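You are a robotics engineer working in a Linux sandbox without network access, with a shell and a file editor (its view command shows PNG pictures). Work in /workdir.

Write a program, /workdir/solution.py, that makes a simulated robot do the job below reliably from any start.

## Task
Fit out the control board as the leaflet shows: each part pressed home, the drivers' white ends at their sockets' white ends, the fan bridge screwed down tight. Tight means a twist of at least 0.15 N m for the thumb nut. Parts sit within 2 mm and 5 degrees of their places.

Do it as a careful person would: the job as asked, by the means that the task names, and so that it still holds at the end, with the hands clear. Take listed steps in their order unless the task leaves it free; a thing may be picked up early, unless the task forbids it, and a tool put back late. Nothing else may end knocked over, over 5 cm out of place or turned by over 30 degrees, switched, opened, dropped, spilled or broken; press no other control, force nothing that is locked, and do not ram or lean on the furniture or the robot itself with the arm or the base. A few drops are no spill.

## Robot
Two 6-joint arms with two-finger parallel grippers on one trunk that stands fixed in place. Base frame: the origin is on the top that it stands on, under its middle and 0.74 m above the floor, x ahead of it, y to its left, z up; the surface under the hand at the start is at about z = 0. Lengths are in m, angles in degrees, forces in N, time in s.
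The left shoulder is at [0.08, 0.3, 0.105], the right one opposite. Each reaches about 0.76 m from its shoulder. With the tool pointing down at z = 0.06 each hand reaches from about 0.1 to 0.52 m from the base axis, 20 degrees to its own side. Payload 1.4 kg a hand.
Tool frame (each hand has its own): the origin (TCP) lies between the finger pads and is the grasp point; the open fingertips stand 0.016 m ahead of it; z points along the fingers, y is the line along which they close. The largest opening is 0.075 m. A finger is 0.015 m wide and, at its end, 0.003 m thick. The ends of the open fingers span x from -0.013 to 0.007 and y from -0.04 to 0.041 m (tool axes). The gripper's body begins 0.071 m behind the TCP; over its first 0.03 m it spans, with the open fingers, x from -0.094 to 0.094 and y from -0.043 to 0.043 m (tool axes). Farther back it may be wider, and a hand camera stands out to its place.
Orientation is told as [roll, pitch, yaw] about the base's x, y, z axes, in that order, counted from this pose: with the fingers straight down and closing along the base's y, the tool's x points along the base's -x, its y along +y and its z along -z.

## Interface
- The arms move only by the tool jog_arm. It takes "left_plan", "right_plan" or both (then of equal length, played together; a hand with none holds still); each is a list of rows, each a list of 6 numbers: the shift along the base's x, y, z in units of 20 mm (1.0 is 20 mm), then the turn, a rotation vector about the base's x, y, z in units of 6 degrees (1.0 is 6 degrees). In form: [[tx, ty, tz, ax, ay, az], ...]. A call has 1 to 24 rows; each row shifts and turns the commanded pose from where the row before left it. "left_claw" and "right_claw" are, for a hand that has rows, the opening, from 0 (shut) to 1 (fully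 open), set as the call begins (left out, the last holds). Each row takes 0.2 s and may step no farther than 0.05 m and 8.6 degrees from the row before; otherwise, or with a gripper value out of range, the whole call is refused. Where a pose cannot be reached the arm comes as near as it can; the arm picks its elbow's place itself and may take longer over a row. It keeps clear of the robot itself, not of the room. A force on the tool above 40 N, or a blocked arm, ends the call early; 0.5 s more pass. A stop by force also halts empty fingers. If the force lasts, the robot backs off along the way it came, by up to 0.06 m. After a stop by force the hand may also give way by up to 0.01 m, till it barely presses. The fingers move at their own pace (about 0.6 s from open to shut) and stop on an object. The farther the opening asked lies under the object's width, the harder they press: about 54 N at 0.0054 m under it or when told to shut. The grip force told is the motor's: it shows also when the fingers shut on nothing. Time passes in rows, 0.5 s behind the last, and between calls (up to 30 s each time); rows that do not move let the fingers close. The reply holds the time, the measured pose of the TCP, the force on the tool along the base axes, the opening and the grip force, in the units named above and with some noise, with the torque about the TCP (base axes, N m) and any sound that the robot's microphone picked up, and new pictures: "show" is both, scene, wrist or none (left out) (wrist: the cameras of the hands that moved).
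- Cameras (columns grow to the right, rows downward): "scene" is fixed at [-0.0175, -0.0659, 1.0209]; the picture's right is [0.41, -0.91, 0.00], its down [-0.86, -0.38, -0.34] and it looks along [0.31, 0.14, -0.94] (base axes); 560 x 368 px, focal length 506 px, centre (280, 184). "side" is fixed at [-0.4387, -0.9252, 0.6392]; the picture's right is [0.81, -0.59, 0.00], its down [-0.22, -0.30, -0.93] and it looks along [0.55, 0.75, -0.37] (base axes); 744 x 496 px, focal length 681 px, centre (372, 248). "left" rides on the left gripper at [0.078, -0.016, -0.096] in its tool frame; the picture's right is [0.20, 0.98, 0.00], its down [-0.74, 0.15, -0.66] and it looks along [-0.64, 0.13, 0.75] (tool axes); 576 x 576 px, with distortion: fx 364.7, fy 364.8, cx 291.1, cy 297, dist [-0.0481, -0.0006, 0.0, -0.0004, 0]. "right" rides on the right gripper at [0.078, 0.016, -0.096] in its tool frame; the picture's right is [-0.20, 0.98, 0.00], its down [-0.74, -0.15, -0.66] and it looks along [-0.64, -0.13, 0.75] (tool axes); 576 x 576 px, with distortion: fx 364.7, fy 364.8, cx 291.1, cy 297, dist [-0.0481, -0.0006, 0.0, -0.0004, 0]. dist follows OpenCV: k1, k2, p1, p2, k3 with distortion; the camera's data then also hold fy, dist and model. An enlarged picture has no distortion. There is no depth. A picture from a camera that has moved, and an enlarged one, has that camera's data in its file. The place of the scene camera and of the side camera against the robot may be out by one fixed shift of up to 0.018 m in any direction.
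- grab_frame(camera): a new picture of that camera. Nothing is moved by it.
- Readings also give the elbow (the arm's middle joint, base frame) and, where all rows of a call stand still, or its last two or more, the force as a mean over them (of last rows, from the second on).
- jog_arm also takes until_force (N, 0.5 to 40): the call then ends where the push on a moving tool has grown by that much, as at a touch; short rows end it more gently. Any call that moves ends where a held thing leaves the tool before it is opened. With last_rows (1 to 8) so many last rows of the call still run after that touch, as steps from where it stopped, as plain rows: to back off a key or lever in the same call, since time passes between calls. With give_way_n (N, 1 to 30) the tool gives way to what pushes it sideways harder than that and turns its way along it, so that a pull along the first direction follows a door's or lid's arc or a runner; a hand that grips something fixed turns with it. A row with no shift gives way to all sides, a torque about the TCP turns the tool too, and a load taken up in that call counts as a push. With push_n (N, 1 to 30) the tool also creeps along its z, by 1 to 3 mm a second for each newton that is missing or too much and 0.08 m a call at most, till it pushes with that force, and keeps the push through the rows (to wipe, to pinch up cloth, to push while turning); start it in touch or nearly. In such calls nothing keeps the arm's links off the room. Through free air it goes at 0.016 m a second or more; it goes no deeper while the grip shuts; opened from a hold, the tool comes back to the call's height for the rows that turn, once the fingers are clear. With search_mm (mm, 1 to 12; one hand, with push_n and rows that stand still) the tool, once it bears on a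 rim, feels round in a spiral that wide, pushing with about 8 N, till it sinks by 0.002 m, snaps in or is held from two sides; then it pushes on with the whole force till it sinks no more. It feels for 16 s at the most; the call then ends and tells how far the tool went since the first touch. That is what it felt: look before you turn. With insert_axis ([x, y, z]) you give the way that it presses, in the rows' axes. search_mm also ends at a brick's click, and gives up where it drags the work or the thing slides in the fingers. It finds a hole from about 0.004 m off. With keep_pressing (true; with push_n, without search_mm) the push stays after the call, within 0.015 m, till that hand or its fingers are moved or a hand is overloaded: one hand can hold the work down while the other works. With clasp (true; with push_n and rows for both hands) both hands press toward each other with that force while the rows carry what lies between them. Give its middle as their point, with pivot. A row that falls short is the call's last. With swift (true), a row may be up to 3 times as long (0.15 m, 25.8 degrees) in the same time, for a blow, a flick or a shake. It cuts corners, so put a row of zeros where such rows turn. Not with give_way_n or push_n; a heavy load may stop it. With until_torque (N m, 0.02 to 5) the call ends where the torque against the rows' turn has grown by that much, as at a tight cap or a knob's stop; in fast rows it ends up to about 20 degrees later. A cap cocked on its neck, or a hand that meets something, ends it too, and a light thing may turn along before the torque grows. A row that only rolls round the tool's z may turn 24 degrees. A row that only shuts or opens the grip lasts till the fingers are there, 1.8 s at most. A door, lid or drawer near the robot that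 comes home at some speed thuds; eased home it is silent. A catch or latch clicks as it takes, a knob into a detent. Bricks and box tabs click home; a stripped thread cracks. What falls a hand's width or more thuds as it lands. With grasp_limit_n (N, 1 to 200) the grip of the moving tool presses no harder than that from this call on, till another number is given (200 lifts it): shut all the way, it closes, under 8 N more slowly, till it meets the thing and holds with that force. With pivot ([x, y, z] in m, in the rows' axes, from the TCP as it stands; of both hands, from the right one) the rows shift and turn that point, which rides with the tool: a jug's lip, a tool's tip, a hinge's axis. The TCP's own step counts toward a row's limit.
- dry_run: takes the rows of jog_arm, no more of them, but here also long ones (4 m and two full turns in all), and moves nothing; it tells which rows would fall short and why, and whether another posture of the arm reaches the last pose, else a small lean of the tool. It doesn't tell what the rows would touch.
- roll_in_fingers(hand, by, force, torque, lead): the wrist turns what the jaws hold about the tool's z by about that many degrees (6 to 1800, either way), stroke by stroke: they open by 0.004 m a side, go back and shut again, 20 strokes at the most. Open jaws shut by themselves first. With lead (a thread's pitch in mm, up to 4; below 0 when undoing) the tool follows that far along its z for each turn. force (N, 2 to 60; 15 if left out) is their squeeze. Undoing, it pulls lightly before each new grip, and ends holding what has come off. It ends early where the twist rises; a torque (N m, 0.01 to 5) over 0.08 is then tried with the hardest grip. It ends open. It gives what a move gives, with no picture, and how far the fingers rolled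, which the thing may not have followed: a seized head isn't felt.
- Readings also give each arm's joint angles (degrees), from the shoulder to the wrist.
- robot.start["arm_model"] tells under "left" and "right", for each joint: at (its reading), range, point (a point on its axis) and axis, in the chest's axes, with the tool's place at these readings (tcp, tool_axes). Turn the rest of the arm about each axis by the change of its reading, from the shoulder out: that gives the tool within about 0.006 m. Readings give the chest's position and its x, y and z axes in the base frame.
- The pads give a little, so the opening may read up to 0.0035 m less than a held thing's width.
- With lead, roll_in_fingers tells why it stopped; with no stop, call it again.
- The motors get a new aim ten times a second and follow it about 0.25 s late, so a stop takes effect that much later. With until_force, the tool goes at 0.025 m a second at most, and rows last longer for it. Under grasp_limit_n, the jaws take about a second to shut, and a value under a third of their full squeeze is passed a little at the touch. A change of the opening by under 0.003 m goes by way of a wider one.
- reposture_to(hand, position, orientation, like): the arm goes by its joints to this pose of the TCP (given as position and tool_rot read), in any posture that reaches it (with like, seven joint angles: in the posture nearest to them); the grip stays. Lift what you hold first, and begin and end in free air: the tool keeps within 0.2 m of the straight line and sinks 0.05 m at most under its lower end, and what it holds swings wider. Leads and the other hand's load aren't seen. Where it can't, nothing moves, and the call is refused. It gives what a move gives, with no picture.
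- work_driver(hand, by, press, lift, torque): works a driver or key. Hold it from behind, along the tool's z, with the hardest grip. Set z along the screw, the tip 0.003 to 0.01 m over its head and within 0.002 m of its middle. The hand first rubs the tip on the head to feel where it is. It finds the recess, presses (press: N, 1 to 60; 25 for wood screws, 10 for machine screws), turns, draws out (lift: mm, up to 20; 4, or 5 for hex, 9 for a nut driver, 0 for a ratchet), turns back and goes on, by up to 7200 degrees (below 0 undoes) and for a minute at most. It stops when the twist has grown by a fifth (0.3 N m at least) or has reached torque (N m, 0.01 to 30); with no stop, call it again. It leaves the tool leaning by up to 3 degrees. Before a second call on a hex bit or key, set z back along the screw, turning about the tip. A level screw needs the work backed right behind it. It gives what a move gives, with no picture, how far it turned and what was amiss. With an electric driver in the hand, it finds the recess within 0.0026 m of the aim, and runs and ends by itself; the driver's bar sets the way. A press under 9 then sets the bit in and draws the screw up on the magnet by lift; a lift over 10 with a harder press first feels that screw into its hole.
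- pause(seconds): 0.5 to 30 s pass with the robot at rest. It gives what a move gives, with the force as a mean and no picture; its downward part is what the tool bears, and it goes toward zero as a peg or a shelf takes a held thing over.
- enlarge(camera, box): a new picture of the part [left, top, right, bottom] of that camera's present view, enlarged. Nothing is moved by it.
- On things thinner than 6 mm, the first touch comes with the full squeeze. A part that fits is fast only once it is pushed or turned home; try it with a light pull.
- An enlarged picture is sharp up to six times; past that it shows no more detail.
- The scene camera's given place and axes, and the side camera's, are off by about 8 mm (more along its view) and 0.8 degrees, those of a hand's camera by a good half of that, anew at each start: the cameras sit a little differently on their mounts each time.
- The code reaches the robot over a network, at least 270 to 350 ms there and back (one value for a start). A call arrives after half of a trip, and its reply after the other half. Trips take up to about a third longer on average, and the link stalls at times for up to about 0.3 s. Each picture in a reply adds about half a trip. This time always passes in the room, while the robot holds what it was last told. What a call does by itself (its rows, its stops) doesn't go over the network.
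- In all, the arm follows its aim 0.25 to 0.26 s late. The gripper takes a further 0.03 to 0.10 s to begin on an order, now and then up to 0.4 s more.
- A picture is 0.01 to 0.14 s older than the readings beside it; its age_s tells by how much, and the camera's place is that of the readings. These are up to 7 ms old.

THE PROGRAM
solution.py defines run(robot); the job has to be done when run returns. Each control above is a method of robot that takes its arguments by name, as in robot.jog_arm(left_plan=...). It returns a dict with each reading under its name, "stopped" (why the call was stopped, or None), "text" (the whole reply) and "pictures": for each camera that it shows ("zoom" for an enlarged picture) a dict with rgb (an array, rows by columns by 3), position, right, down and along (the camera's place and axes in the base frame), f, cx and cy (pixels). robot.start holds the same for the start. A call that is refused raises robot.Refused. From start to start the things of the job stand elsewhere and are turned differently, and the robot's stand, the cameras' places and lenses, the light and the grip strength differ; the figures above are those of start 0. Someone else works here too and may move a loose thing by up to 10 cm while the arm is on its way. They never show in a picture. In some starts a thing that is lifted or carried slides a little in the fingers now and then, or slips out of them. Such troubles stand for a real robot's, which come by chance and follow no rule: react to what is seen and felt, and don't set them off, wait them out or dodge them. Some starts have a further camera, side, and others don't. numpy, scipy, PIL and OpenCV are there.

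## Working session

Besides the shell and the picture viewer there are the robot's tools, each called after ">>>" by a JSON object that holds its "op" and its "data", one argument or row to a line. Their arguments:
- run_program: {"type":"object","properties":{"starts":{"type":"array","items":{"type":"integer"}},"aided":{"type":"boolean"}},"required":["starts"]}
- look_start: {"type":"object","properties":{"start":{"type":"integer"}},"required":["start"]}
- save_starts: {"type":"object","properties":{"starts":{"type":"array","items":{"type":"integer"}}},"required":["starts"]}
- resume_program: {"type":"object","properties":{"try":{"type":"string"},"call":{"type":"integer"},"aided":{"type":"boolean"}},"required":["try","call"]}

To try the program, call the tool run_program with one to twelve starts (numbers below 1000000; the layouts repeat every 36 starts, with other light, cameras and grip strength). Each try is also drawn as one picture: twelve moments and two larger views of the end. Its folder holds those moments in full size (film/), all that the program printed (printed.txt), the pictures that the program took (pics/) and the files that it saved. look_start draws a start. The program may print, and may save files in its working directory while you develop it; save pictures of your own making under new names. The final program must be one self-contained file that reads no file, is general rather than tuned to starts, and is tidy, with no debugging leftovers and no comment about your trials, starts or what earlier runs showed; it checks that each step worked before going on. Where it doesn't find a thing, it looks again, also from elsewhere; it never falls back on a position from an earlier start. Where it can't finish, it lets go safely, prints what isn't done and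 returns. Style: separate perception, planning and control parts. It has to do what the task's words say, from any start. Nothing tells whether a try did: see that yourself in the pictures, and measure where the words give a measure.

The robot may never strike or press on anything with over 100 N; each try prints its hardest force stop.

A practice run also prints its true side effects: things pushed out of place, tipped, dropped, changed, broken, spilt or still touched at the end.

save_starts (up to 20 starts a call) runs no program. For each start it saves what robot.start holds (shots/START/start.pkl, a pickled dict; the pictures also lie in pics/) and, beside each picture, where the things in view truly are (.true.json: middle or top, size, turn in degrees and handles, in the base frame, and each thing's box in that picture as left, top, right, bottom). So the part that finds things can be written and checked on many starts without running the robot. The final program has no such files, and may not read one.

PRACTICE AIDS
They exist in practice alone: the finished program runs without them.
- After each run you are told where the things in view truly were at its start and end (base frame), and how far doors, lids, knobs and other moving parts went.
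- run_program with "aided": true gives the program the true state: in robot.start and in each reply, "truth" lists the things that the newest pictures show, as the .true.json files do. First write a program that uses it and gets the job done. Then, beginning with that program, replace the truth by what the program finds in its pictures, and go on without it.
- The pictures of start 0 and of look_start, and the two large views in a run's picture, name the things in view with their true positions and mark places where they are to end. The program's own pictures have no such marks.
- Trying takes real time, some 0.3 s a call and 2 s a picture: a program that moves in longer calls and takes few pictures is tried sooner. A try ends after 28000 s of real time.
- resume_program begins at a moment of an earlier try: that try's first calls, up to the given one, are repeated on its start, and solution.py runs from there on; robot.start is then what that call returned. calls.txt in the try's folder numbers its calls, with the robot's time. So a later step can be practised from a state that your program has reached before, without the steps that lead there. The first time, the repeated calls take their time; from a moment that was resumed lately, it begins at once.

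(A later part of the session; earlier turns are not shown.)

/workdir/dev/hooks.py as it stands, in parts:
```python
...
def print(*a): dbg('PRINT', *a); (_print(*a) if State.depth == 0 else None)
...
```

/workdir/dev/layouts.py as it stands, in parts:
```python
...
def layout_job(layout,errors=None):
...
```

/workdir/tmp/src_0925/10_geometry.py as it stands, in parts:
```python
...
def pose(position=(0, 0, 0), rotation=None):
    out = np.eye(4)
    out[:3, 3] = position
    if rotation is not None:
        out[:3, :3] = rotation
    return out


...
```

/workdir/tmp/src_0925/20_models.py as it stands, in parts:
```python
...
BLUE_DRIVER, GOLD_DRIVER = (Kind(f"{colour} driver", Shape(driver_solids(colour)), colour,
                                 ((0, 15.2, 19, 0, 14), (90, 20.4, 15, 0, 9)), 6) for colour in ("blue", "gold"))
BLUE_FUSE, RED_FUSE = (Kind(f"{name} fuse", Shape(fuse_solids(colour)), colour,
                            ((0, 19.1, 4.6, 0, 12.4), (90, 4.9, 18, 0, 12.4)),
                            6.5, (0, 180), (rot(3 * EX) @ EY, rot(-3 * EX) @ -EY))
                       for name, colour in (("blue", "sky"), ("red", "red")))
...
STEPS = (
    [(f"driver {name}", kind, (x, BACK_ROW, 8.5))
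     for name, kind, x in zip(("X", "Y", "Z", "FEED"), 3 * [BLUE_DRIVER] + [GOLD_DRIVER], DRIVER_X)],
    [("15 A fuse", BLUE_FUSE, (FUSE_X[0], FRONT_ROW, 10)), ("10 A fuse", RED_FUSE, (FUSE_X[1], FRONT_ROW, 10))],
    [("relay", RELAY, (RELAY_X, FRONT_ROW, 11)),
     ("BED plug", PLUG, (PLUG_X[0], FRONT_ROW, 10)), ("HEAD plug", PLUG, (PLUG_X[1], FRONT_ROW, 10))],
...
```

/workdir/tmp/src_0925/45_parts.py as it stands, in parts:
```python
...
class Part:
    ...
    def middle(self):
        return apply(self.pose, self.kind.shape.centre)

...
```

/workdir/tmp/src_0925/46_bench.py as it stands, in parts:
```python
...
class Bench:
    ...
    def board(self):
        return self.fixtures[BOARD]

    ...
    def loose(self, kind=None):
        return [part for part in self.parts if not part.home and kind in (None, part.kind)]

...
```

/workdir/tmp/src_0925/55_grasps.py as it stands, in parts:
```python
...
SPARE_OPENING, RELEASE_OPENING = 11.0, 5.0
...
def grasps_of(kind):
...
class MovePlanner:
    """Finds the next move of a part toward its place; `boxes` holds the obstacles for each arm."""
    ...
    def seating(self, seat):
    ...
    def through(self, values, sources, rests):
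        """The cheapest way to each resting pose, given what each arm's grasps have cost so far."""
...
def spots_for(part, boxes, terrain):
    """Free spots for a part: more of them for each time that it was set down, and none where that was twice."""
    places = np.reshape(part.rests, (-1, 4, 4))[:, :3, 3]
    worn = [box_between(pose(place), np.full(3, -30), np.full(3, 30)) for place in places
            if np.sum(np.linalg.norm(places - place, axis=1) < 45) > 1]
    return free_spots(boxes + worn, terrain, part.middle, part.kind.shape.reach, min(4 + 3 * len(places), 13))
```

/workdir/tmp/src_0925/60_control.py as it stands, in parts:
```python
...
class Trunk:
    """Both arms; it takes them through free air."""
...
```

View /workdir/tmp/v.png

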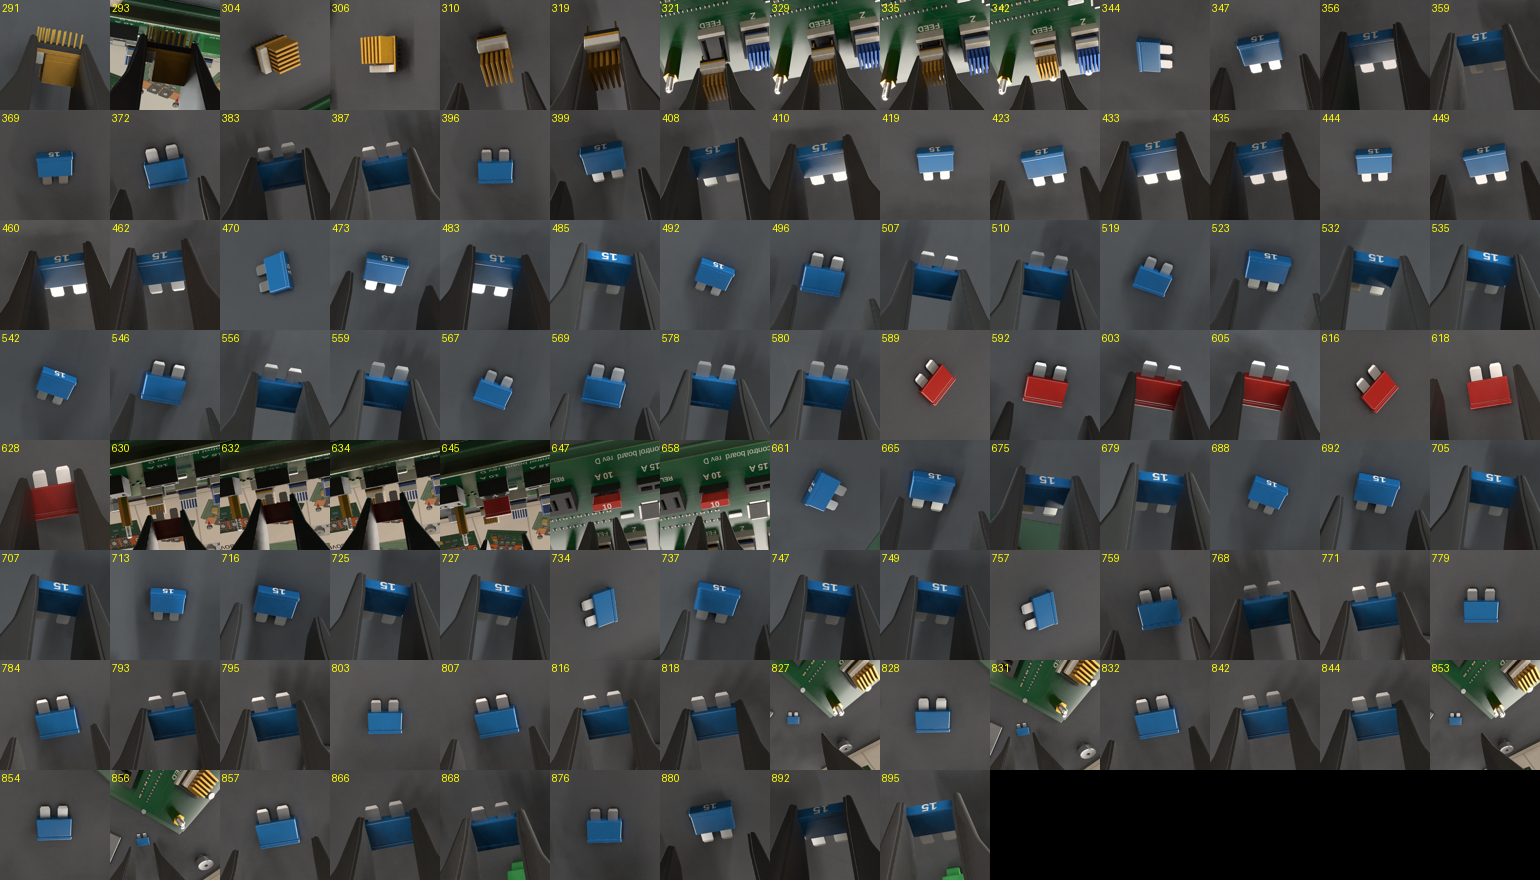

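```bash
cd /workdir; cat src/55_grasps.py; cat dev/t110.py dev/t111.py
```

```text
# ======================================================================================
# Planning: grasps, and setting a part down to grasp it anew
# ======================================================================================

SPARE_OPENING, RELEASE_OPENING = 11.0, 5.0
SET_DOWN_COST = 8.0
STROKE_STEP = 6


@dataclass
class Grasps:
    """Tool poses in a part's frame; those of one `family` differ by a shift only."""
    poses: np.ndarray
    widths: np.ndarray
    costs: np.ndarray
    family: np.ndarray


def beside_finger(points, places, margin):
    """Which points, shifted to each place (x, z) in the tool's frame, lie within a finger's outline."""
    x, z = points[:, 0] + places[:, :1], points[:, 2] + places[:, 1:]
    back, front = (np.interp(-z, -FINGER[:, 0], FINGER[:, k]) for k in (1, 2))
    return (z < 16 + margin) & (z > -6) & (x > back - margin) & (x < front + margin)


def lowest_places(kind, R, face_middle):
    """For a flat part, the places of a face's middle in the tool's frame where the fingertips just clear the table."""
    places = []
    for up in kind.rests:
        slope, height = up @ R, up @ face_middle - (kind.shape.corners @ up).min()
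        if height < 4 and abs(slope[1]) < 0.1 and slope[2] < -0.4:
            places += [(x, np.max((height - 0.9 + (FINGER_CORNERS - EX * x) @ slope) / slope[2]))
                       for x in np.arange(-12, 8, 1.0)]
    return places


@lru_cache(maxsize=None)
def grasps_of(kind):
    rows, flips, spread = [], (0,) if 180 in kind.turns else (0, 180), np.linspace(-0.47, 0.47, 15)
    for family, (hold, flip, lean) in enumerate(itertools.product(kind.holds, flips, kind.leans)):
        heading, width, length, bottom, top = hold
        closing, middle = rot(EZ * (heading + flip)) @ EX, EZ * (top + bottom) / 2
        approach = rot(closing * lean) @ -EZ
        R = np.column_stack([np.cross(closing, approach), closing, approach])
        usual = list(itertools.product(np.arange(-12, 7, 2.0), np.arange(0, 19, 1.5)))
        places = np.array(usual + lowest_places(kind, R, middle))
        grid = np.array(list(itertools.product(spread * length, spread * (top - bottom))))
        face = np.outer(grid[:, 0], np.cross(EZ, closing)) + np.outer(grid[:, 1], EZ)
        wider = kind.shape.corners[np.abs(kind.shape.corners @ closing) > width / 2 + 1] - middle
        on_pad, in_the_way = beside_finger(face @ R, places, -0.5), beside_finger(wider @ R, places, 1.5).any(1)
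        share = on_pad.mean(1) + 1e-6
        askew = np.abs(on_pad @ grid[:, 0]) / (share * len(grid))
        costs = (45 / (share * length * (top - bottom))) ** 2 + (askew / 4) ** 2 + 2.0 * (1 - share) ** 2
        costs += (min(abs(lean), 60) / 60) ** 2 + ((places[:, 1] - 9) / 14) ** 2 + 99 * in_the_way
        limits = np.where(np.arange(len(places)) < len(usual), min(costs.min() + 2.8, 30), 12)
        for k in np.flatnonzero(costs < limits):
            rows.append((pose(middle - R @ (places[k, 0], 0, places[k, 1]), R), width, costs[k], family))
    return Grasps(*(np.array(column) for column in zip(*rows)))


def pinches_of(kind, where):
    """Rough grasps from above, across a part in any direction, for when its faces can't be had."""
    corners, body = apply(where, kind.shape.corners), apply(where, EZ * np.mean(kind.holds[0][3:]))
    bottom, top = corners[:, 2].min(), corners[:, 2].max()
    pad = np.array([(x, 0, z) for z in range(4, 17) for x in np.linspace(-6, 5, 12)])
    rows, along = [], where[:3, np.abs(where[2, :3]).argmin()]
    depths = {min(top - bottom - 0.8, depth) for depth in (7, 13)}
    for heading, lean, roll, depth in itertools.product(range(0, 360, 10), range(-50, 51, 5), (0, -13, 13), depths):
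        R = rot(EZ * (heading + np.degrees(np.arctan2(along[1], along[0])))) @ rot(EY * lean) @ DOWN @ rot(EX * roll)
        across, points = corners @ R[:, 1], pad @ R.T
        lowest = points[:, 2].min()
        origin = (body - points[points[:, 2] < lowest + depth].mean(0)) * (1, 1, 0) + EZ * (top - depth - lowest)
        origin += R[:, 1] * ((across.max() + across.min()) / 2 - origin @ R[:, 1])
        skew = np.degrees(np.arccos(min(np.abs(R[:, 1] @ where[:3, :3]).max(), 1)))
        cost = (skew / 20) ** 2 + (lean / 40) ** 2 + (roll / 8) ** 2 + 10 / depth
        if np.ptp(across) < 60:
            rows.append((inv(where) @ pose(origin, R), np.ceil(np.ptp(across)), cost, len(rows)))
    return Grasps(*(np.array(column) for column in zip(*rows)))


def grasp_costs(reach, grasps, where, boxes, spare, lift, among=True, comfort=6.0):
    """The cost of each grasp (or of those among them) on a part that has this pose and is to be lifted so high."""
    costs = np.full(len(grasps.poses), np.inf)
    wanted = among & np.isfinite(floor_costs(grasps, where))
    for width in np.unique(grasps.widths[wanted]):
        rows = np.flatnonzero(wanted & (grasps.widths == width))
        costs[rows] = reach.costs(where @ grasps.poses[rows], reach.hand(width + spare, width), boxes, lift, comfort)
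    return costs


def floor_costs(grasps, where):
    """The part of each grasp's cost that comes from the table alone, roughly."""
    body = [(-94, 28, -52, 3), (-94, 45, -90, 4), (86, 27, -89, 3), (104, 27, -110, 4)]
    x, y, z, margin = np.array([(x, 5, z, 0) for x, _, z in FINGER_CORNERS] + body).T
    up = (where @ grasps.poses)[:, 2, :, None]
    heights = up[:, 0] * x - np.abs(up[:, 1]) * (y + grasps.widths[:, None] / 2) + up[:, 2] * z + up[:, 3]
    gaps = (heights - margin).min(1)
    return np.where(gaps > 0.2, 2 * np.maximum(1 - gaps / 6, 0) ** 2, np.inf)


def way_out(kind, where, board):
    """The level shift that frees a part which is caught under the printed board; zero if it isn't caught."""
    corners, lo, hi = apply(inv(board) @ where, kind.shape.corners), BOARD.lo[0, :2], BOARD.hi[0, :2]
    if not np.any((corners[:, 2] < -3) & np.all((corners[:, :2] > lo - 1) & (corners[:, :2] < hi + 1), axis=1)):
        return np.zeros(3)
    lengths = np.r_[hi - corners[:, :2].min(0), corners[:, :2].max(0) - lo]
    return board[:3, :3] @ (EX, EY, -EX, -EY)[lengths.argmin()] * (lengths.min() + 6)


def resting_pose(kind, spot, up, heading):
    R = rot(EZ * heading) @ rot_between(up, EZ)
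    middle = R @ kind.shape.centre
    return pose((spot[0] - middle[0], spot[1] - middle[1], -(kind.shape.corners @ R[2]).min()), R)


def slanted(kind, up, where):
    """An axis of rest, leaned toward the one that is up now by no more than lets the part tip the rest of the way."""
    aside = where[2, :3] - up * (up @ where[2, :3])
    corners = kind.shape.corners - kind.shape.centre
    height = -(corners @ up).min()
    foot = -(corners[corners @ up < 0.7 - height] @ unit(aside)).min()
    return unit(up + aside * np.clip(0.5 * foot / height, 0, 0.18))


@dataclass
class Move:
    """One arm takes a part from the source and leaves it at the target; `cost` counts later moves too."""
    cost: float
    arm: int
    grasp: np.ndarray
    width: float
    spare: float
    source: np.ndarray
    target: np.ndarray
    final: bool
    rough: bool = False


class MovePlanner:
    """Finds the next move of a part toward its place; `boxes` holds the obstacles for each arm."""

    def __init__(self, reaches, kind, grasps, boxes, board, spots, spare):
        self.reaches, self.kind, self.grasps, self.boxes = reaches, kind, grasps, boxes
        self.board, self.spots, self.spare = board, spots, spare

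    def best_turns(self, where, cost_of):
        """For each arm and grasp, the least cost over the part's like poses, and the pose that has it."""
        poses = like_poses(self.kind, where)
        costs = np.array([[cost_of(reach, boxes, each) for reach, boxes in zip(self.reaches, self.boxes)]
                          for each in poses])
        return costs.min(0), poses[costs.argmin(0)]

    def taking(self, where, comfort=6.0):
        slide = way_out(self.kind, where, self.board)

        def cost_of(reach, boxes, source):
            costs = grasp_costs(reach, self.grasps, source, boxes, self.spare, 12, comfort=comfort)
            for share in (0.33, 0.67, 1) if slide.any() else ():
                on_way = grasp_costs(reach, self.grasps, shifted(source, share * slide), boxes, 0, 12, costs < np.inf)
                costs += np.minimum(on_way, 30) / 3
            rows = np.flatnonzero(costs < np.inf)
            tools = source @ self.grasps.poses[rows]
            costs[rows] += 5 * reach.blind(pose(30 * EZ) @ tools, apply(source, self.kind.shape.centre), boxes)
            costs[rows] += np.minimum(reach.sway(tools), 12) * slide.any()
            return costs
        return self.best_turns(where, cost_of)

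    def seating(self, seat):
        def cost_of(reach, boxes, goal):
            home = grasp_costs(reach, self.grasps, goal, boxes, RELEASE_OPENING, self.kind.pins + 4)
            started = shifted(goal, EZ * (self.kind.pins - 4))
            partly = grasp_costs(reach, self.grasps, started, boxes, RELEASE_OPENING, 8, np.isinf(home))
            costs = np.minimum(home, partly + 4)
            rows = np.flatnonzero(costs < np.inf)
            entries = shifted(goal, EZ * (self.kind.pins + 3)) @ self.grasps.poses[rows]
            costs[rows] += np.minimum(reach.sway(entries), 5) + 5 * reach.blind(entries, goal[:3, 3] + EZ * 3, boxes)
            return costs
        return self.best_turns(seat, cost_of)

    def cheapest(self, table, sources, target, final):
        arm, grasp = np.unravel_index(table.argmin(), table.shape)
        cost = float(table[arm, grasp]) + SET_DOWN_COST * (not final)
        return Move(cost, arm, self.grasps.poses[grasp], self.grasps.widths[grasp], self.spare,
                    sources[arm, grasp], target[arm, grasp] if final else target, final)

    def through(self, values, sources, rests):
        """The cheapest way to each resting pose, given what each arm's grasps have cost so far."""
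        moves = []
        for up in rests:
            poses = np.array([resting_pose(self.kind, spot, up, heading)
                              for spot in self.spots for heading in range(0, 360, 20)])
            costs = np.full((len(poses),) + values.shape, np.inf, np.float32)
            for arm, (reach, boxes) in enumerate(zip(self.reaches, self.boxes)):
                total = values[arm] + self.grasps.costs + floor_costs(self.grasps, poses[0])
                order = np.argsort(total)[:np.isfinite(total).sum()]
                chosen = order[np.unique(self.grasps.family[order], return_index=True)[1]]
                for width in np.unique(self.grasps.widths[chosen]):
                    rows = chosen[self.grasps.widths[chosen] == width]
                    tools = (poses[:, None] @ self.grasps.poses[rows]).reshape(-1, 4, 4)
                    hand = reach.hand(width + SPARE_OPENING)[::-3]
                    found = reach.costs(tools, hand, boxes, 25, comfort=16, table=False)
                    costs[:, arm, rows] = found.reshape(len(poses), -1) + total[rows]
            moves += [self.cheapest(table, sources, where, False) for where, table in zip(poses, costs)]
        return moves

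    def aside(self, where, slant=0.0):
        """The best move that sets the part down elsewhere, or None; left on a slant, it tips the rest of the way."""
        rests = [unit(up + slant * where[2, :3]) for up in self.kind.rests] + [-EZ] * int(where[2, 2] < -0.9)
        moves = self.through(*self.taking(where), rests) if self.spots else []
        moves = [move for move in moves if move.cost < np.inf]
        return min(moves, key=lambda move: move.cost - 12 * move.target[2, 2], default=None)

    def clear_away(self, where, possible):
        """A rough move that takes the part, as it lies, to more room; `possible` vets each arm's tool poses."""
        costs, sources = self.taking(where, 16)
        vetted, ranks = np.full(costs.shape, np.inf), (costs + self.grasps.costs).ravel()
        for arm, k in zip(*np.unravel_index(np.argsort(ranks)[:min(np.isfinite(ranks).sum(), 300)], costs.shape)):
            if np.isfinite(vetted).sum() < 4 and possible(arm, sources[arm, k] @ self.grasps.poses[k]):
                vetted[arm, k] = costs[arm, k]
        moves = self.through(vetted, sources, [where[2, :3]]) if self.spots else []
        moves = sorted((move for move in moves if move.cost < np.inf), key=lambda move: move.cost)[:8]
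        regular = MovePlanner(self.reaches, self.kind, grasps_of(self.kind), self.boxes, self.board, [], SPARE_OPENING)

        def ease(move):
            return np.sum(np.exp(-(regular.taking(move.target)[0] + regular.grasps.costs) / 3))
        best = min(moves, key=lambda move: move.cost - np.log(ease(move) + 1e-9), default=None)
        return best and replace(best, rough=True)

    def toward(self, where, seat, tried):
        """The first move of the cheapest plan of up to three moves, or None; it shuns rests that were tried."""
        kind, (taking, sources), (seating, goals) = self.kind, self.taking(where), self.seating(seat)
        best = self.cheapest(taking + self.grasps.costs + seating, sources, goals, True)
        if best.cost > 1.5 * SET_DOWN_COST and self.spots:
            ups = np.reshape(tried, (-1, 4, 4))[:, 2, :3]
            firsts = [replace(first, cost=first.cost + 5 * np.sum(ups @ first.target[2, :3] > 0.8))
                      for first in self.through(taking, sources, [slanted(kind, up, where) for up in kind.rests])]
            lasts = self.through(seating, goals, kind.rests)
            onward = [last.cost - SET_DOWN_COST for last in lasts]
            in_two = [replace(first, cost=first.cost + rest) for first, rest in zip(firsts, onward)]
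            best = min([best] + in_two, key=lambda move: move.cost)
            for first, last in sorted(zip(firsts, lasts), key=lambda pair: pair[0].cost)[:30:3]:
                if best.cost > max(first.cost + 1.5 * SET_DOWN_COST, 3.5 * SET_DOWN_COST):
                    seconds = self.through(*self.taking(last.target), [slanted(kind, kind.rests[0], last.target)])
                    rest = min(second.cost + rest for second, rest in zip(seconds, onward))
                    best = min(best, replace(first, cost=first.cost + rest), key=lambda move: move.cost)
        return best if best.cost < np.inf else None


def plan_stroke(reach, seat, boxes):
    """The longest clockwise run of tool poses round a nut that stands on its stud, and its worth."""
    runs = []
    for lean in range(-18, 19, 6):
        grasp = pose(EZ * 16, rot(EY * lean) @ DOWN) @ pose(EZ * -7)
        ring = np.array([seat @ pose(rotation=rot(-EZ * turn)) @ grasp for turn in range(0, 720, STROKE_STEP)])
        blocked = reach.costs(ring, reach.hand(NUT.holds[0][1] + SPARE_OPENING), boxes, NUT.pins) > 1.2
        runs += [(len(run) * STROKE_STEP - 4 * abs(lean), run[1:]) for run in np.split(ring, np.flatnonzero(blocked))]
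    return max(runs, key=lambda run: run[0])


def free_spots(boxes, terrain, near, radius, count=4):
    """Places on the table with most room round them, some way apart, where a part of this radius can lie."""
    grid = np.array(list(itertools.product(range(175, 460, 15), range(-330, 331, 15), [2.0])))
    room = np.minimum(box_gaps(grid[:, None], np.zeros(1), boxes, radius + 90).min(1), terrain.gaps(grid))
    worth = np.where(room > radius + 16, room - 0.1 * np.linalg.norm(grid - near, axis=1), -np.inf)
    spots = []
    while len(spots) < count and worth.max() > -np.inf:
        spots.append(grid[worth.argmax()])
        worth[np.linalg.norm(grid - spots[-1], axis=1) < 85] = -np.inf
    return spots


def spots_for(part, boxes, terrain):
    """Free spots for a part: more of them for each time that it was set down, and none where that was twice."""
    places = np.reshape(part.rests, (-1, 4, 4))[:, :3, 3]
    worn = [box_between(pose(place), np.full(3, -30), np.full(3, 30)) for place in places
            if np.sum(np.linalg.norm(places - place, axis=1) < 45) > 1]
    return free_spots(boxes + worn, terrain, part.middle, part.kind.shape.reach, min(4 + 3 * len(places), 13))
exec(open('/workdir/dev/layouts.py').read())
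Trunk.has_room=lambda s,side,t:True
job=layout_job(17); b=job.bench
for (name,kind,place),p in zip(STEPS[0],b.loose(BLUE_DRIVER)): p.pose,p.home=b.board@pose(place),True
seat=b.board@pose(STEPS[1][0][2])
part=max(b.loose(BLUE_FUSE),key=lambda p:p.middle[0]); print(show(part))
for yaw in (None,0,180):
    if yaw is not None: part.pose=resting_pose(part.kind,(430,-208),part.kind.rests[0],yaw+90)
    part.rests=()
    for k in range(4):
        pl=job.planners(part,False)[0]; print('spots',np.array(pl.spots)[:,:2].tolist())
        m=pl.toward(part.pose,seat,part.rests); print(show(part),show(m),flush=True)
        if m is None: m=job.next_move(part,seat); print('   next',show(m))
        if m is None or m.final: break
        part.pose=m.target; part.rests+=(m.target[2,:3],); b.ground(part,flat=True)
    print()
exec(open('/workdir/dev/layouts.py').read())
Trunk.has_room=lambda s,side,t:True
_t=MovePlanner.toward
def toward(s,where,seat,tried):
    m=_t(s,where,seat,tried)
    return None if m and m.final and where[0,3]>380 else m
MovePlanner.toward=toward
job=layout_job(17); b=job.bench
for (name,kind,place),p in zip(STEPS[0],b.loose(BLUE_DRIVER)): p.pose,p.home=b.board@pose(place),True
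seat=b.board@pose(STEPS[1][0][2])
part=max(b.loose(BLUE_FUSE),key=lambda p:p.middle[0])
for k in range(8):
    t0=time.process_time(); print('spots',np.array(job.planners(part,False)[0].spots)[:,:2].astype(int).tolist())
    m=job.next_move(part,seat); print(show(part),show(m),'cpu %.0f'%(time.process_time()-t0),flush=True)
    if m is None or m.final: break
    part.pose=m.target; part.rests+=(m.target,); b.ground(part,flat=True)
```

```bash
cd /workdir; cat src/80_job.py; cat dev/layouts.py | head -80
```

```text
# ======================================================================================
# The job
# ======================================================================================

FLUSH, NEARLY_FLUSH = 0.8, 1.4  # how high a part may seem to stand over its place


def stands_in(part, seat):
    """Whether a part has entered its place."""
    offset = offset_from(part.kind, part.pose, seat)
    return np.hypot(*offset[:2]) < 3.5 and offset[2] < part.kind.pins + 0.5 and np.linalg.norm(offset[3:]) < 27


def is_seated(offset, height):
    """Whether a part with this offset from its place, if it was seen, sits square in it and lower than a height."""
    if offset is None:
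        return False
    return np.hypot(*offset[:2]) < 1.9 and -NEARLY_FLUSH < offset[2] < height and np.linalg.norm(offset[3:5]) < 4


class Job:
    def __init__(self, robot):
        self.bench = Bench()
        self.trunk = Trunk(robot, self.bench)
        self.eyes = Eyes(self.trunk)
        self.hands = Hands(self.eyes)
        self.undone = [name for step in STEPS for name, _, _ in step]
        self.patience = 30  # setbacks after which the job is given up

    def carry_out(self):
        """Does the leaflet's steps in their order, up to one that can't be done."""
        self.eyes.calibrate()
        self.eyes.survey()
        for step in STEPS:
            for name, kind, place in 2 * step:
                if name in self.undone and self.fit(name, kind, self.bench.board @ pose(place)):
                    self.undone.remove(name)
            if any(name in self.undone for name, _, _ in step):
                return

    def fit(self, name, kind, seat):
        """Brings a part of this kind home, move by move; tells whether that worked."""
        part = None
        for arm in self.trunk.arms:
            arm.reach.shunned.clear()
        for _ in range(min(10, self.patience)):
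            try:
                while self.bench.last_seen:
                    lost, near = self.bench.last_seen.popitem()
                    self.eyes.survey(near, [lost])
                if not self.bench.loose(kind):
                    self.eyes.survey(seat[:3, 3], [kind])
                if not self.bench.loose(kind):
                    print(f"{name}: no {kind.name} was found")
                    return False
                if part not in self.bench.loose(kind):
                    part = min(self.bench.loose(kind), key=lambda each: not stands_in(each, seat) and (
                        300 * each.setbacks + np.linalg.norm(each.middle - seat[:3, 3])))
                if self.advance(part, seat):
                    part.home = True
                    return True
            except MISHAPS as mishap:
                print(f"{name}: {mishap}; trying again")
                self.hands.recover()
                self.patience -= 1
                if part is not None:
                    part.setbacks, part = part.setbacks + 1, None
        return False

    def advance(self, part, seat):
        """Makes the next move of a part; tells whether it is home now."""
        self.eyes.inspect(part)
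        if stands_in(part, seat) and part.kind is not BRIDGE and (part.kind is NUT or part.setbacks % 3 < 2):
            return self.finish(part, seat)
        others = [other for other in self.bench.loose() if other is not part]
        target = bounding_boxes(part.kind.shape, seat)
        hindering = [other for other in others
                     if box_gaps(other.corners[None], np.zeros(len(other.corners)), target, 9).min() < 4]
        move = None if hindering else self.next_move(part, seat)
        if move is None:
            if self.eyes.look_round(part.middle):
                return False
            part, move = self.room_for(part, seat, hindering or others)
        arm = self.hands.pick(part, move)
        if not move.final:
            part.rests += (move.target,)
            self.hands.set_down(arm, move.target)
            return False
        snapped = self.hands.insert(arm, seat)
        self.hands.let_go(arm, RELEASE_OPENING)
        offset = self.eyes.check_seat(arm, part, seat)
        if part.kind is BRIDGE and is_seated(offset, NEARLY_FLUSH):
            return True
        if snapped and is_seated(offset, FLUSH) and self.eyes.can_tell_height(arm, seat[:3, 3]):
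            return True
        if offset is None or part.kind is BRIDGE or not stands_in(part, seat):
            raise Setback(f"the {part.kind.name} does not sit in its place")
        return self.finish(part, seat)

    def planners(self, part, rough):
        """Planners for a part: with the fingers opened wide, then less."""
        boxes = [self.trunk.boxes(arm, [part], snug=rough) for arm in self.trunk.arms]
        spots = spots_for(part, boxes[0], self.bench.terrain)
        grasps = pinches_of(part.kind, part.pose) if rough else grasps_of(part.kind)
        reaches = [arm.reach for arm in self.trunk.arms]
        return [MovePlanner(reaches, part.kind, grasps, boxes, self.bench.board, spots, spare)
                for spare in (SPARE_OPENING, RELEASE_OPENING)]

    def plan(self, part, wanted, rough=False):
        """The first move that one of a part's planners gives and for which the arm has room, or None."""
        moves = (wanted(planner) for planner in self.planners(part, rough))
        return next((move for move in moves if move and self.trunk.has_room(move.arm, move.source @ move.grasp)), None)

    def plan_clearing(self, part):
        return self.plan(part, lambda planner: planner.clear_away(part.pose, self.trunk.has_room), rough=True)

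    def next_move(self, part, seat):
        """A move that gets a part on toward its place, or None."""
        move = self.plan_clearing(part) if part.misses % 3 == 2 else None
        move = move or self.plan(part, lambda planner: planner.toward(part.pose, seat, part.rests))
        if move is None and part.pose[2, 2] < 0.9:
            move = self.plan(part, lambda planner: planner.aside(part.pose, 0.45))
        return move

    def room_for(self, part, seat, others):
        """Which part to set aside, and how: the nearest to this part or to its place, or else the part itself."""
        def distance(other):
            return np.linalg.norm(other.middle - [part.middle, seat[:3, 3]], axis=1).min() - other.kind.shape.reach

        for other in sorted(others, key=distance):
            if distance(other) < 45 + part.kind.shape.reach:
                self.eyes.inspect(other)
                if move := self.plan(other, lambda planner: planner.aside(other.pose)) or self.plan_clearing(other):
                    return other, move
        if move := self.plan_clearing(part):
            return part, move
        raise Setback(f"there is no way to take the {part.kind.name}")

    def finish(self, part, seat):
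        """Gets a part home that already stands in its place."""
        if part.kind is NUT:
            self.hands.screw_down(part, seat)
            return True
        arm, tool = self.hands.hover(part, seat)
        offset = self.eyes.check_seat(arm, part, seat)
        for height in (FLUSH, NEARLY_FLUSH):
            if offset is None or not stands_in(part, seat):
                break
            self.hands.press(arm, part, tool)
            offset = self.eyes.check_seat(arm, part, seat)
            if is_seated(offset, height):
                return True
        raise Setback(f"the {part.kind.name} did not go home")


def run(robot):
    job = Job(robot)
    try:
        job.carry_out()
    except MISHAPS as mishap:
        print(f"Stopped: {mishap}")
    finally:
        job.hands.recover()
        for arm in job.trunk.arms:
            with suppress(Setback):
                job.trunk.park(arm)
        print("Not done: " + ", ".join(job.undone) if job.undone else "The board is fitted out.")
exec(open('/workdir/dev/why.py').read())
from truth import things
TERR=pickle.load(open('/workdir/tmp/terrains.pkl','rb'))
def truth_parts(layout):
    out=[]; nd=nf=0
    for t in things(layout):
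        n=t['name']; c=np.array(t['centre'])*1000; h=(t['foot_top_z'][1]-t['foot_top_z'][0])*1000
        kind={'stepper driver':BLUE_DRIVER,'terminal plug':PLUG,'blade fuse':BLUE_FUSE,'plug-in relay':RELAY,'thumb nut':NUT,'fan bridge':BRIDGE}.get(n)
        if kind is None: continue
        size=np.array(t['size'])*1000; tilt=t['tilt']
        if tilt<60 or tilt>120: R=rot(EZ*t['yaw'])@rot(EX*tilt)
        elif abs(h-size[1])<abs(h-size[0]) or kind is NUT: R=rot(EZ*t['yaw'])@rot(EX*tilt)
        else: R=rot(EZ*t['yaw'])@rot(EY*tilt)
        T=pose(c-R@kind.shape.centre,R); T[2,3]+=max(t['foot_top_z'][0]*1000,0)-apply(T,kind.shape.corners)[:,2].min()
        out.append(Part(kind,T,np.eye(6)))
    return out
def layout_job(layout,errors=None):
    st=pickle.load(open(f'/workdir/shots/{layout}/start.pkl','rb')); job=Job(NS(start=st)); b=job.bench
    b.fixtures[BOARD]=pose((347,-15,15.6),rot(-90*EZ))
    free=(CELLS[...,0]<560)|(np.abs(CELLS[...,1])>140); free&=CELLS[...,0]<660
    for t in things(layout):
        c=np.array(t['centre'])*1000; T=pose((*c[:2],0),rot(EZ*t['yaw']))
        if t['name']=='parts stand': b.fixtures[STAND]=T
        elif t['name']=='antistatic pad': b.fixtures[PAD]=T
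        elif t['name'] not in ('stepper driver','terminal plug','blade fuse','plug-in relay','thumb nut','fan bridge') and t['foot_top_z'][1]<0.06 and t['size'][0]<0.25:
            s=np.array(t['size'])*500; free&=~hull_of(apply(T,[(a*s[0],d*s[1],0) for a in(-1,1) for d in(-1,1)]))
    b.parts=truth_parts(layout)
    b.terrain.free=free|grown(union(hull_of(c) for c in b.outlines()),8); b.terrain.shown=~NOWHERE; b.terrain.paper=~free&(CELLS[...,0]>=560)&(np.abs(CELLS[...,1])<=140); b.terrain.update()
    return job
```

```bash
cd /workdir; cat dev/why.py | head -20; cat > dev/t120.py <<'EOF'
exec(open('/workdir/dev/layouts.py').read())
Trunk.has_room=lambda s,side,t:True
job=layout_job(17); b=job.bench
for (name,kind,place),p in zip(STEPS[0],b.loose(BLUE_DRIVER)): p.pose,p.home=b.board@pose(place),True
print([(p.kind.name,p.middle.round().tolist(), round(p.pose[2,2],2)) for p in b.loose()])
part=max(b.loose(BLUE_FUSE),key=lambda p:p.middle[0])
reaches=[a.reach for a in job.trunk.arms]
def probe(excl,seat):
    boxes=[job.trunk.boxes(arm,[part]+excl) for arm in job.trunk.arms]
    spots=spots_for(part,boxes[0],b.terrain)
    pl=MovePlanner(reaches,part.kind,grasps_of(part.kind),boxes,b.board,spots,SPARE_OPENING)
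    t0=time.process_time()
    s,g=pl.seating(seat); t1=time.process_time()
    l=pl.through(s,g,part.kind.rests)
    return '%d seatable, min %.1f; lasts %s cpu %.1f %.1f'%(np.isfinite(s).sum(),(s+pl.grasps.costs).min(),[round(m.cost,1) for m in l],t1-t0,time.process_time()-t1)
for k in (0,1):
    seat=b.board@pose(STEPS[1][k][2]); print(STEPS[1][k][0],seat[:3,3])
    print(' none',probe([],seat),flush=True)
    if k==0:
      for o in b.loose():
        if o is not part and o.middle[0]<300 and abs(o.middle[1])<150: print(' without',o.kind.name,o.middle.round(),probe([o],seat),flush=True)
    print(' without all',probe(b.loose(),seat),flush=True)
EOF
timeout 200 python3 dev/t120.py; grep -n "def boxes" -A22 src/60_control.py; grep -n "def boxes" -A22 src/46_bench.py
```

```text
exec(open('/workdir/dev/offline.py').read())
def why(job,part,spare=11):
    g=grasps_of(part.kind)
    for arm in job.trunk.arms:
        boxes=job.trunk.boxes(arm,[part]); r=arm.reach
        for k,src in enumerate(like_poses(part.kind,part.pose)):
            tools=src@g.poses; fl=np.isfinite(floor_costs(g,src)); q=r.model.rough_joints(tools); m=r.kinematics.margin(q)
            ok=fl&(m>2.5)
            print(arm.side,k,'grasps',len(tools),'floor ok',fl.sum(),'joints ok',ok.sum(),'best margin %.1f'%m[fl].max(), np.round(q[fl][m[fl].argmax()]))
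            for w in np.unique(g.widths[ok]):
                rows=np.flatnonzero(ok&(g.widths==w)); gaps=r.gaps(tools[rows],r.hand(w+spare,w),boxes,6)
                b=gaps.min(1).argmax(); names=[str(np.round(x[0][:3,3]))+str(np.round(x[1])) for x in boxes]+['terrain','own','table']
                print('   w',w,'n',len(rows),'free',(gaps.min(1)>0.2).sum(),'best',[(names[j],round(gaps[b,j],1)) for j in np.flatnonzero(gaps[b]<6)],np.round(q[rows[b]]))
                print('      blockers',[(names[j],int((gaps[:,j]<=0.2).sum())) for j in np.flatnonzero((gaps<=0.2).any(0))])
[('fan bridge', [447.0, 149.0, 7.0], np.float64(1.0)), ('plug', [430.0, -340.0, 11.0], np.float64(1.0)), ('plug', [173.0, 4.0, 11.0], np.float64(1.0)), ('blue fuse', [391.0, -171.0, 2.0], np.float64(0.05)), ('blue fuse', [210.0, -113.0, 2.0], np.float64(0.05)), ('relay', [161.0, -57.0, 17.0], np.float64(1.0)), ('thumb nut', [480.0, -131.0, 11.0], np.float64(1.0)), ('thumb nut', [378.0, -289.0, 11.0], np.float64(1.0))]
15 A fuse [319.  -12.   25.6]
 none 2524 seatable, min 1.0; lasts [inf, inf, inf, inf, inf, inf, inf, inf, inf, inf, inf, inf, inf, inf, inf, inf, inf, inf, inf, inf, inf, inf, inf, inf, inf, inf, inf, inf, inf, inf, inf, inf, inf, inf, inf, inf, inf, inf, inf, inf, inf, inf, inf, inf, inf, inf, inf, inf, inf, inf, inf, inf, inf, inf, inf, inf, inf, inf, inf, inf, inf, inf, inf, inf, inf, inf, inf, inf, inf, inf, inf, inf, 30.4, 27.5, inf, 23.1, 23.6, 25.0, 24.9, 24.2, 24.2, 24.2, 26.6, inf, inf, inf, inf, inf, inf, inf, 27.0, inf, inf, inf, 24.2, 24.1, 25.1, 24.3, 24.2, 24.2, 24.2, 24.4, inf, inf, inf, inf, 23.1, 23.6, 23.1, 23.6, 26.5, inf, inf, 24.2, 23.1, 23.1, 24.2, 24.8, inf, inf, inf, inf, inf, inf, inf, 23.3, 23.6, 26.4, inf, inf, inf, inf, 26.2, 23.5, 24.2, 24.2, 24.2, 24.2,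 inf, inf, inf, inf, inf, inf] cpu 3.3 0.1
 without plug [173.   4.  11.] 2584 seatable, min 1.0; lasts [17.0, 16.2, 28.0, inf, inf, inf, inf, inf, inf, inf, inf, inf, inf, inf, inf, inf, inf, 18.0, inf, inf, 15.8, 16.6, 17.6, inf, inf, inf, inf, inf, inf, inf, 15.8, inf, inf, inf, inf, inf, inf, inf, 16.6, 19.0, inf, inf, inf, inf, inf, inf, inf, inf, inf, inf, 15.8, inf, inf, inf, inf, inf, 17.9, inf, inf, inf, inf, inf, inf, inf, inf, inf, inf, inf, inf, inf, inf, inf, 30.4, 27.5, inf, 23.1, 23.5, 25.0, 24.9, 24.2, 24.2, 24.2, 26.6, inf, inf, inf, inf, inf, inf, inf, 25.9, inf, 27.3, 24.6, 24.2, inf, inf, inf, 24.2, 24.2, 24.2, 24.2, 25.6, inf, inf, 23.1, 23.1, 23.4, 26.0, inf, inf, inf, 24.4, 23.9, 23.1, 24.2, 24.2, 24.2, 24.2, 25.2, inf, inf, inf, inf, 24.7, 23.2, 23.1, 23.6, 26.5, inf, inf, 24.2, 23.1, 23.1, 24.2, 24.7, inf, inf, inf, inf, inf, inf, inf, 23.3] cpu 3.0 0.1
 without blue fuse [ 210. -113.    2.] 2524 seatable, min 1.0; lasts [inf, inf, inf, inf, inf, inf, inf, inf, inf, inf, inf, inf, inf, inf, inf, inf, inf, inf, inf, inf, inf, inf, inf, inf, inf, inf, inf, inf, inf, inf, inf, inf, inf, inf, inf, inf, inf, inf, inf, inf, inf, inf, inf, inf, inf, inf, inf, inf, inf, inf, inf, inf, inf, inf, inf, inf, inf, inf, inf, inf, inf, inf, inf, inf, inf, inf, inf, inf, inf, inf, inf, inf, 30.4, 27.5, inf, 23.1, 23.6, 25.0, 24.9, 24.2, 24.2, 24.2, 26.6, inf, inf, inf, inf, inf, inf, inf, 27.0, inf, inf, inf, 24.2, 24.1, 25.1, 24.3, 24.2, 24.2, 24.2, 24.4, inf, inf, inf, inf, 23.1, 23.6, 23.1, 23.6, 26.5, inf, inf, 24.2, 23.1, 23.1, 24.2, 24.8, inf, inf, inf, inf, inf, inf, inf, 23.3, 23.6, 26.4, inf, inf, inf, inf, 26.2, 23.5, 24.2, 24.2, 24.2, 24.2, inf, inf, inf, inf, inf, inf] cpu 3.0 0.1
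 without relay [161. -57.  17.] 2558 seatable, min 1.0; lasts [inf, inf, inf, inf, inf, inf, inf, inf, inf, inf, inf, inf, inf, inf, inf, inf, inf, inf, inf, 16.4, 17.3, 17.1, inf, 15.8, 15.8, 15.8, 17.0, inf, inf, inf, inf, 20.1, inf, inf, 15.8, inf, 17.2, inf, 30.1, 28.5, 28.5, 18.3, 16.9, 15.8, 15.8, 15.8, 17.4, inf, inf, inf, inf, 16.1, 15.8, 16.4, 15.8, 15.8, 15.8, 15.8, 15.8, 15.8, 15.8, 15.8, 15.8, 16.7, inf, inf, inf, inf, inf, inf, 16.5, 15.8, 29.7, 26.8, 26.8, 22.4, 22.8, 24.2, 24.1, 23.5, 23.4, 23.5, 25.9, inf, inf, inf, inf, inf, inf, inf, 26.3, inf, inf, 30.3, 23.4, 23.4, 24.3, 23.6, 23.4, 23.4, 23.4, 23.7, inf, inf, inf, inf, 22.4, 22.8, 22.4, 22.9, 25.8, 29.2, 28.8, 23.4, 22.4, 22.4, 23.4, 24.0, inf, inf, inf, inf, inf, inf, inf, 22.6, 22.8, 25.7, inf, inf, inf, inf, 25.5, 22.7, 23.4, 23.4, 23.4, 23.4, inf, inf, inf, inf, inf, inf] cpu 3.0 0.1
 without all 2618 seatable, min 1.0; lasts [15.8, 15.8, inf, inf, inf, inf, inf, inf, inf, 15.9, 16.1, 18.2, inf, inf, inf, inf, inf, 15.8, 15.8, 28.4, inf, inf, inf, inf, inf, inf, 16.7, 15.8, 15.8, inf, inf, inf, inf, inf, inf, 15.8, inf, 17.6, 16.3, 17.6, 17.8, inf, 19.5, 16.5, 28.3, 16.9, 15.8, inf, inf, inf, inf, 16.0, inf, inf, inf, inf, 15.8, 16.6, 17.6, inf, 20.1, 16.4, inf, inf, inf, 16.8, inf, inf, inf, inf, 16.9, 28.7, inf, 25.1, 22.7, 23.4, 23.9, 23.4, 23.8, 23.4, 23.4, 23.4, inf, inf, inf, inf, inf, inf, inf, inf, 23.4, 23.4, 23.4, 24.0, 23.5, 23.4, inf, inf, 23.4, 23.5, inf, inf, inf, inf, inf, inf, inf, inf, 22.3, 22.3, inf, inf, inf, 22.3, 26.0, inf, inf, 27.0, 23.9, 24.2, 24.5, inf, 26.2, 24.0, 22.3, 22.3, 23.1, 24.0, 23.4, 23.5, inf, inf, inf, 23.5, 23.8, 23.5, 23.4, 23.4, 25.5, inf, inf, 22.3, 22.3, 22.3] cpu 3.1 0.1
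10 A fuse [319.  -45.   25.6]
 none 2670 seatable, min 1.0; lasts [17.0, 16.2, 28.0, inf, inf, inf, inf, inf, inf, inf, inf, inf, inf, inf, inf, inf, inf, 18.0, inf, inf, 16.7, 16.9, inf, inf, inf, inf, inf, inf, inf, inf, inf, 15.8, 16.2, inf, inf, inf, inf, inf, 17.9, inf, inf, inf, inf, inf, inf, inf, inf, inf, inf, inf, inf, inf, inf, inf, inf, inf, 17.3, inf, inf, inf, inf, inf, inf, inf, inf, inf, inf, inf, inf, inf, inf, inf, 29.3, 26.3, 27.3, 21.9, 22.4, inf, inf, inf, inf, inf, inf, inf, inf, inf, inf, inf, inf, inf, 25.9, inf, inf, 30.7, 24.1, 22.9, 23.9, inf, inf, inf, inf, inf, inf, inf, inf, inf, 21.9, 22.4, 21.9, 22.4, 25.3, 29.6, 29.3, 24.0, 22.0, 21.9, 28.7, inf, inf, inf, inf, inf, inf, inf, inf, 22.2, 22.4, 25.3, inf, inf, inf, inf, 25.1, 22.3, inf, inf, inf, inf, inf, inf, inf, inf, inf, inf] cpu 3.4 0.1
 without all 2769 seatable, min 1.0; lasts [15.8, 15.8, inf, inf, inf, inf, inf, inf, inf, 15.9, 16.1, 18.2, inf, inf, inf, inf, inf, 15.8, 15.8, 28.4, inf, inf, inf, inf, inf, inf, 16.7, 15.8, 15.8, inf, inf, inf, inf, inf, inf, 15.8, inf, 17.6, 16.3, 17.6, 17.8, inf, 19.5, 16.5, 28.3, 16.9, 15.8, inf, inf, inf, inf, 16.0, inf, inf, inf, inf, 15.8, 16.6, 17.6, inf, 20.1, 16.4, inf, inf, inf, 16.8, inf, inf, inf, inf, 16.9, 28.7, inf, inf, 21.9, 25.2, inf, inf, inf, inf, inf, inf, inf, inf, inf, inf, inf, inf, inf, inf, inf, inf, inf, inf, inf, inf, inf, inf, inf, inf, inf, inf, inf, inf, inf, inf, inf, inf, 21.5, 21.5, inf, inf, inf, 21.5, inf, inf, inf, inf, inf, inf, inf, inf, 25.2, 23.1, 21.5, 21.5, 22.3, 23.2, 22.5, 22.6, inf, inf, inf, inf, inf, inf, inf, inf, inf, inf, inf, 21.5, 21.5, 21.5] cpu 3.4 0.1
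282:    def boxes(self, arm, without=(), parked=True, snug=False):
283-        """Everything besides the terrain that this arm has to keep clear of; the feet with room to spare, or snug."""
284-        other = self.other(arm)
285-        bulk = other.reach.bulk(self.parking(other) if parked else other.q)
286-        lo, hi = ((-30, -30, 0), (30, 30, 100)) if snug else ((-45, -45, 0), (55, 45, 140))
287-        feet = [box_between(foot, lo, hi) for foot in self.feet]
288-        return self.bench.boxes([*without, arm.load]) + self.body + feet + bulk
289-
290-    def park(self, arm):
291-        if not self.is_parked(arm):
292-            self.move(arm, self.parking(arm))
293-
294-    def has_room(self, side, tool):
295-        """Whether an arm keeps clear of the body at a tool pose and over it; of a folded arm, the robot is asked."""
296-        arm = self.arms[side]
297-        folded = [q for q in arm.model.rough_joints(np.array([tool, shifted(tool, EZ * 35)])) if q[2] > 128]
298-        if folded:
299-            self.park(self.other(arm))
300-        return not any(map(arm.is_barred, folded))
301-
302-    def travel(self, arm, goal, opening=None):
303-        """Takes an arm to these joints, after the other has got out of the way."""
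304-        self.park(self.other(arm))
222:    def boxes(self, without=()):
223-        boxes = [box for shape, where in self.fixtures.items() for box in solid_boxes(shape, where)]
224-        for part in self.parts:
225-            if part not in without:
226-                boxes += (solid_boxes if part.kind is BRIDGE else bounding_boxes)(part.kind.shape, part.pose)
227-        return boxes
228-
229-    def blockers(self, near, without=()):
230-        """The shapes that may hide something near a point."""
231-        parts = [(part.kind.shape, part.pose) for part in self.parts if part not in without]
232-        return [(shape, where) for shape, where in parts + list(self.fixtures.items())
233-                if shape not in without and np.linalg.norm(apply(where, shape.centre) - near) < shape.reach + 60]
234-
235-    def outlines(self):
236-        """The corners of each thing."""
237-        fixtures = [apply(where, shape.corners) for shape, where in self.fixtures.items()]
238-        return [part.corners for part in self.parts] + fixtures
239-
240-    def level_under(self, point):
241-        """The height of the table, or of the fixture's broad face that lies under a point."""
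242-        levels = [0.0]
243-        for shape, where in self.fixtures.items():
244-            middles, sizes = (shape.lo + shape.hi) / 2, shape.hi - shape.lo
```

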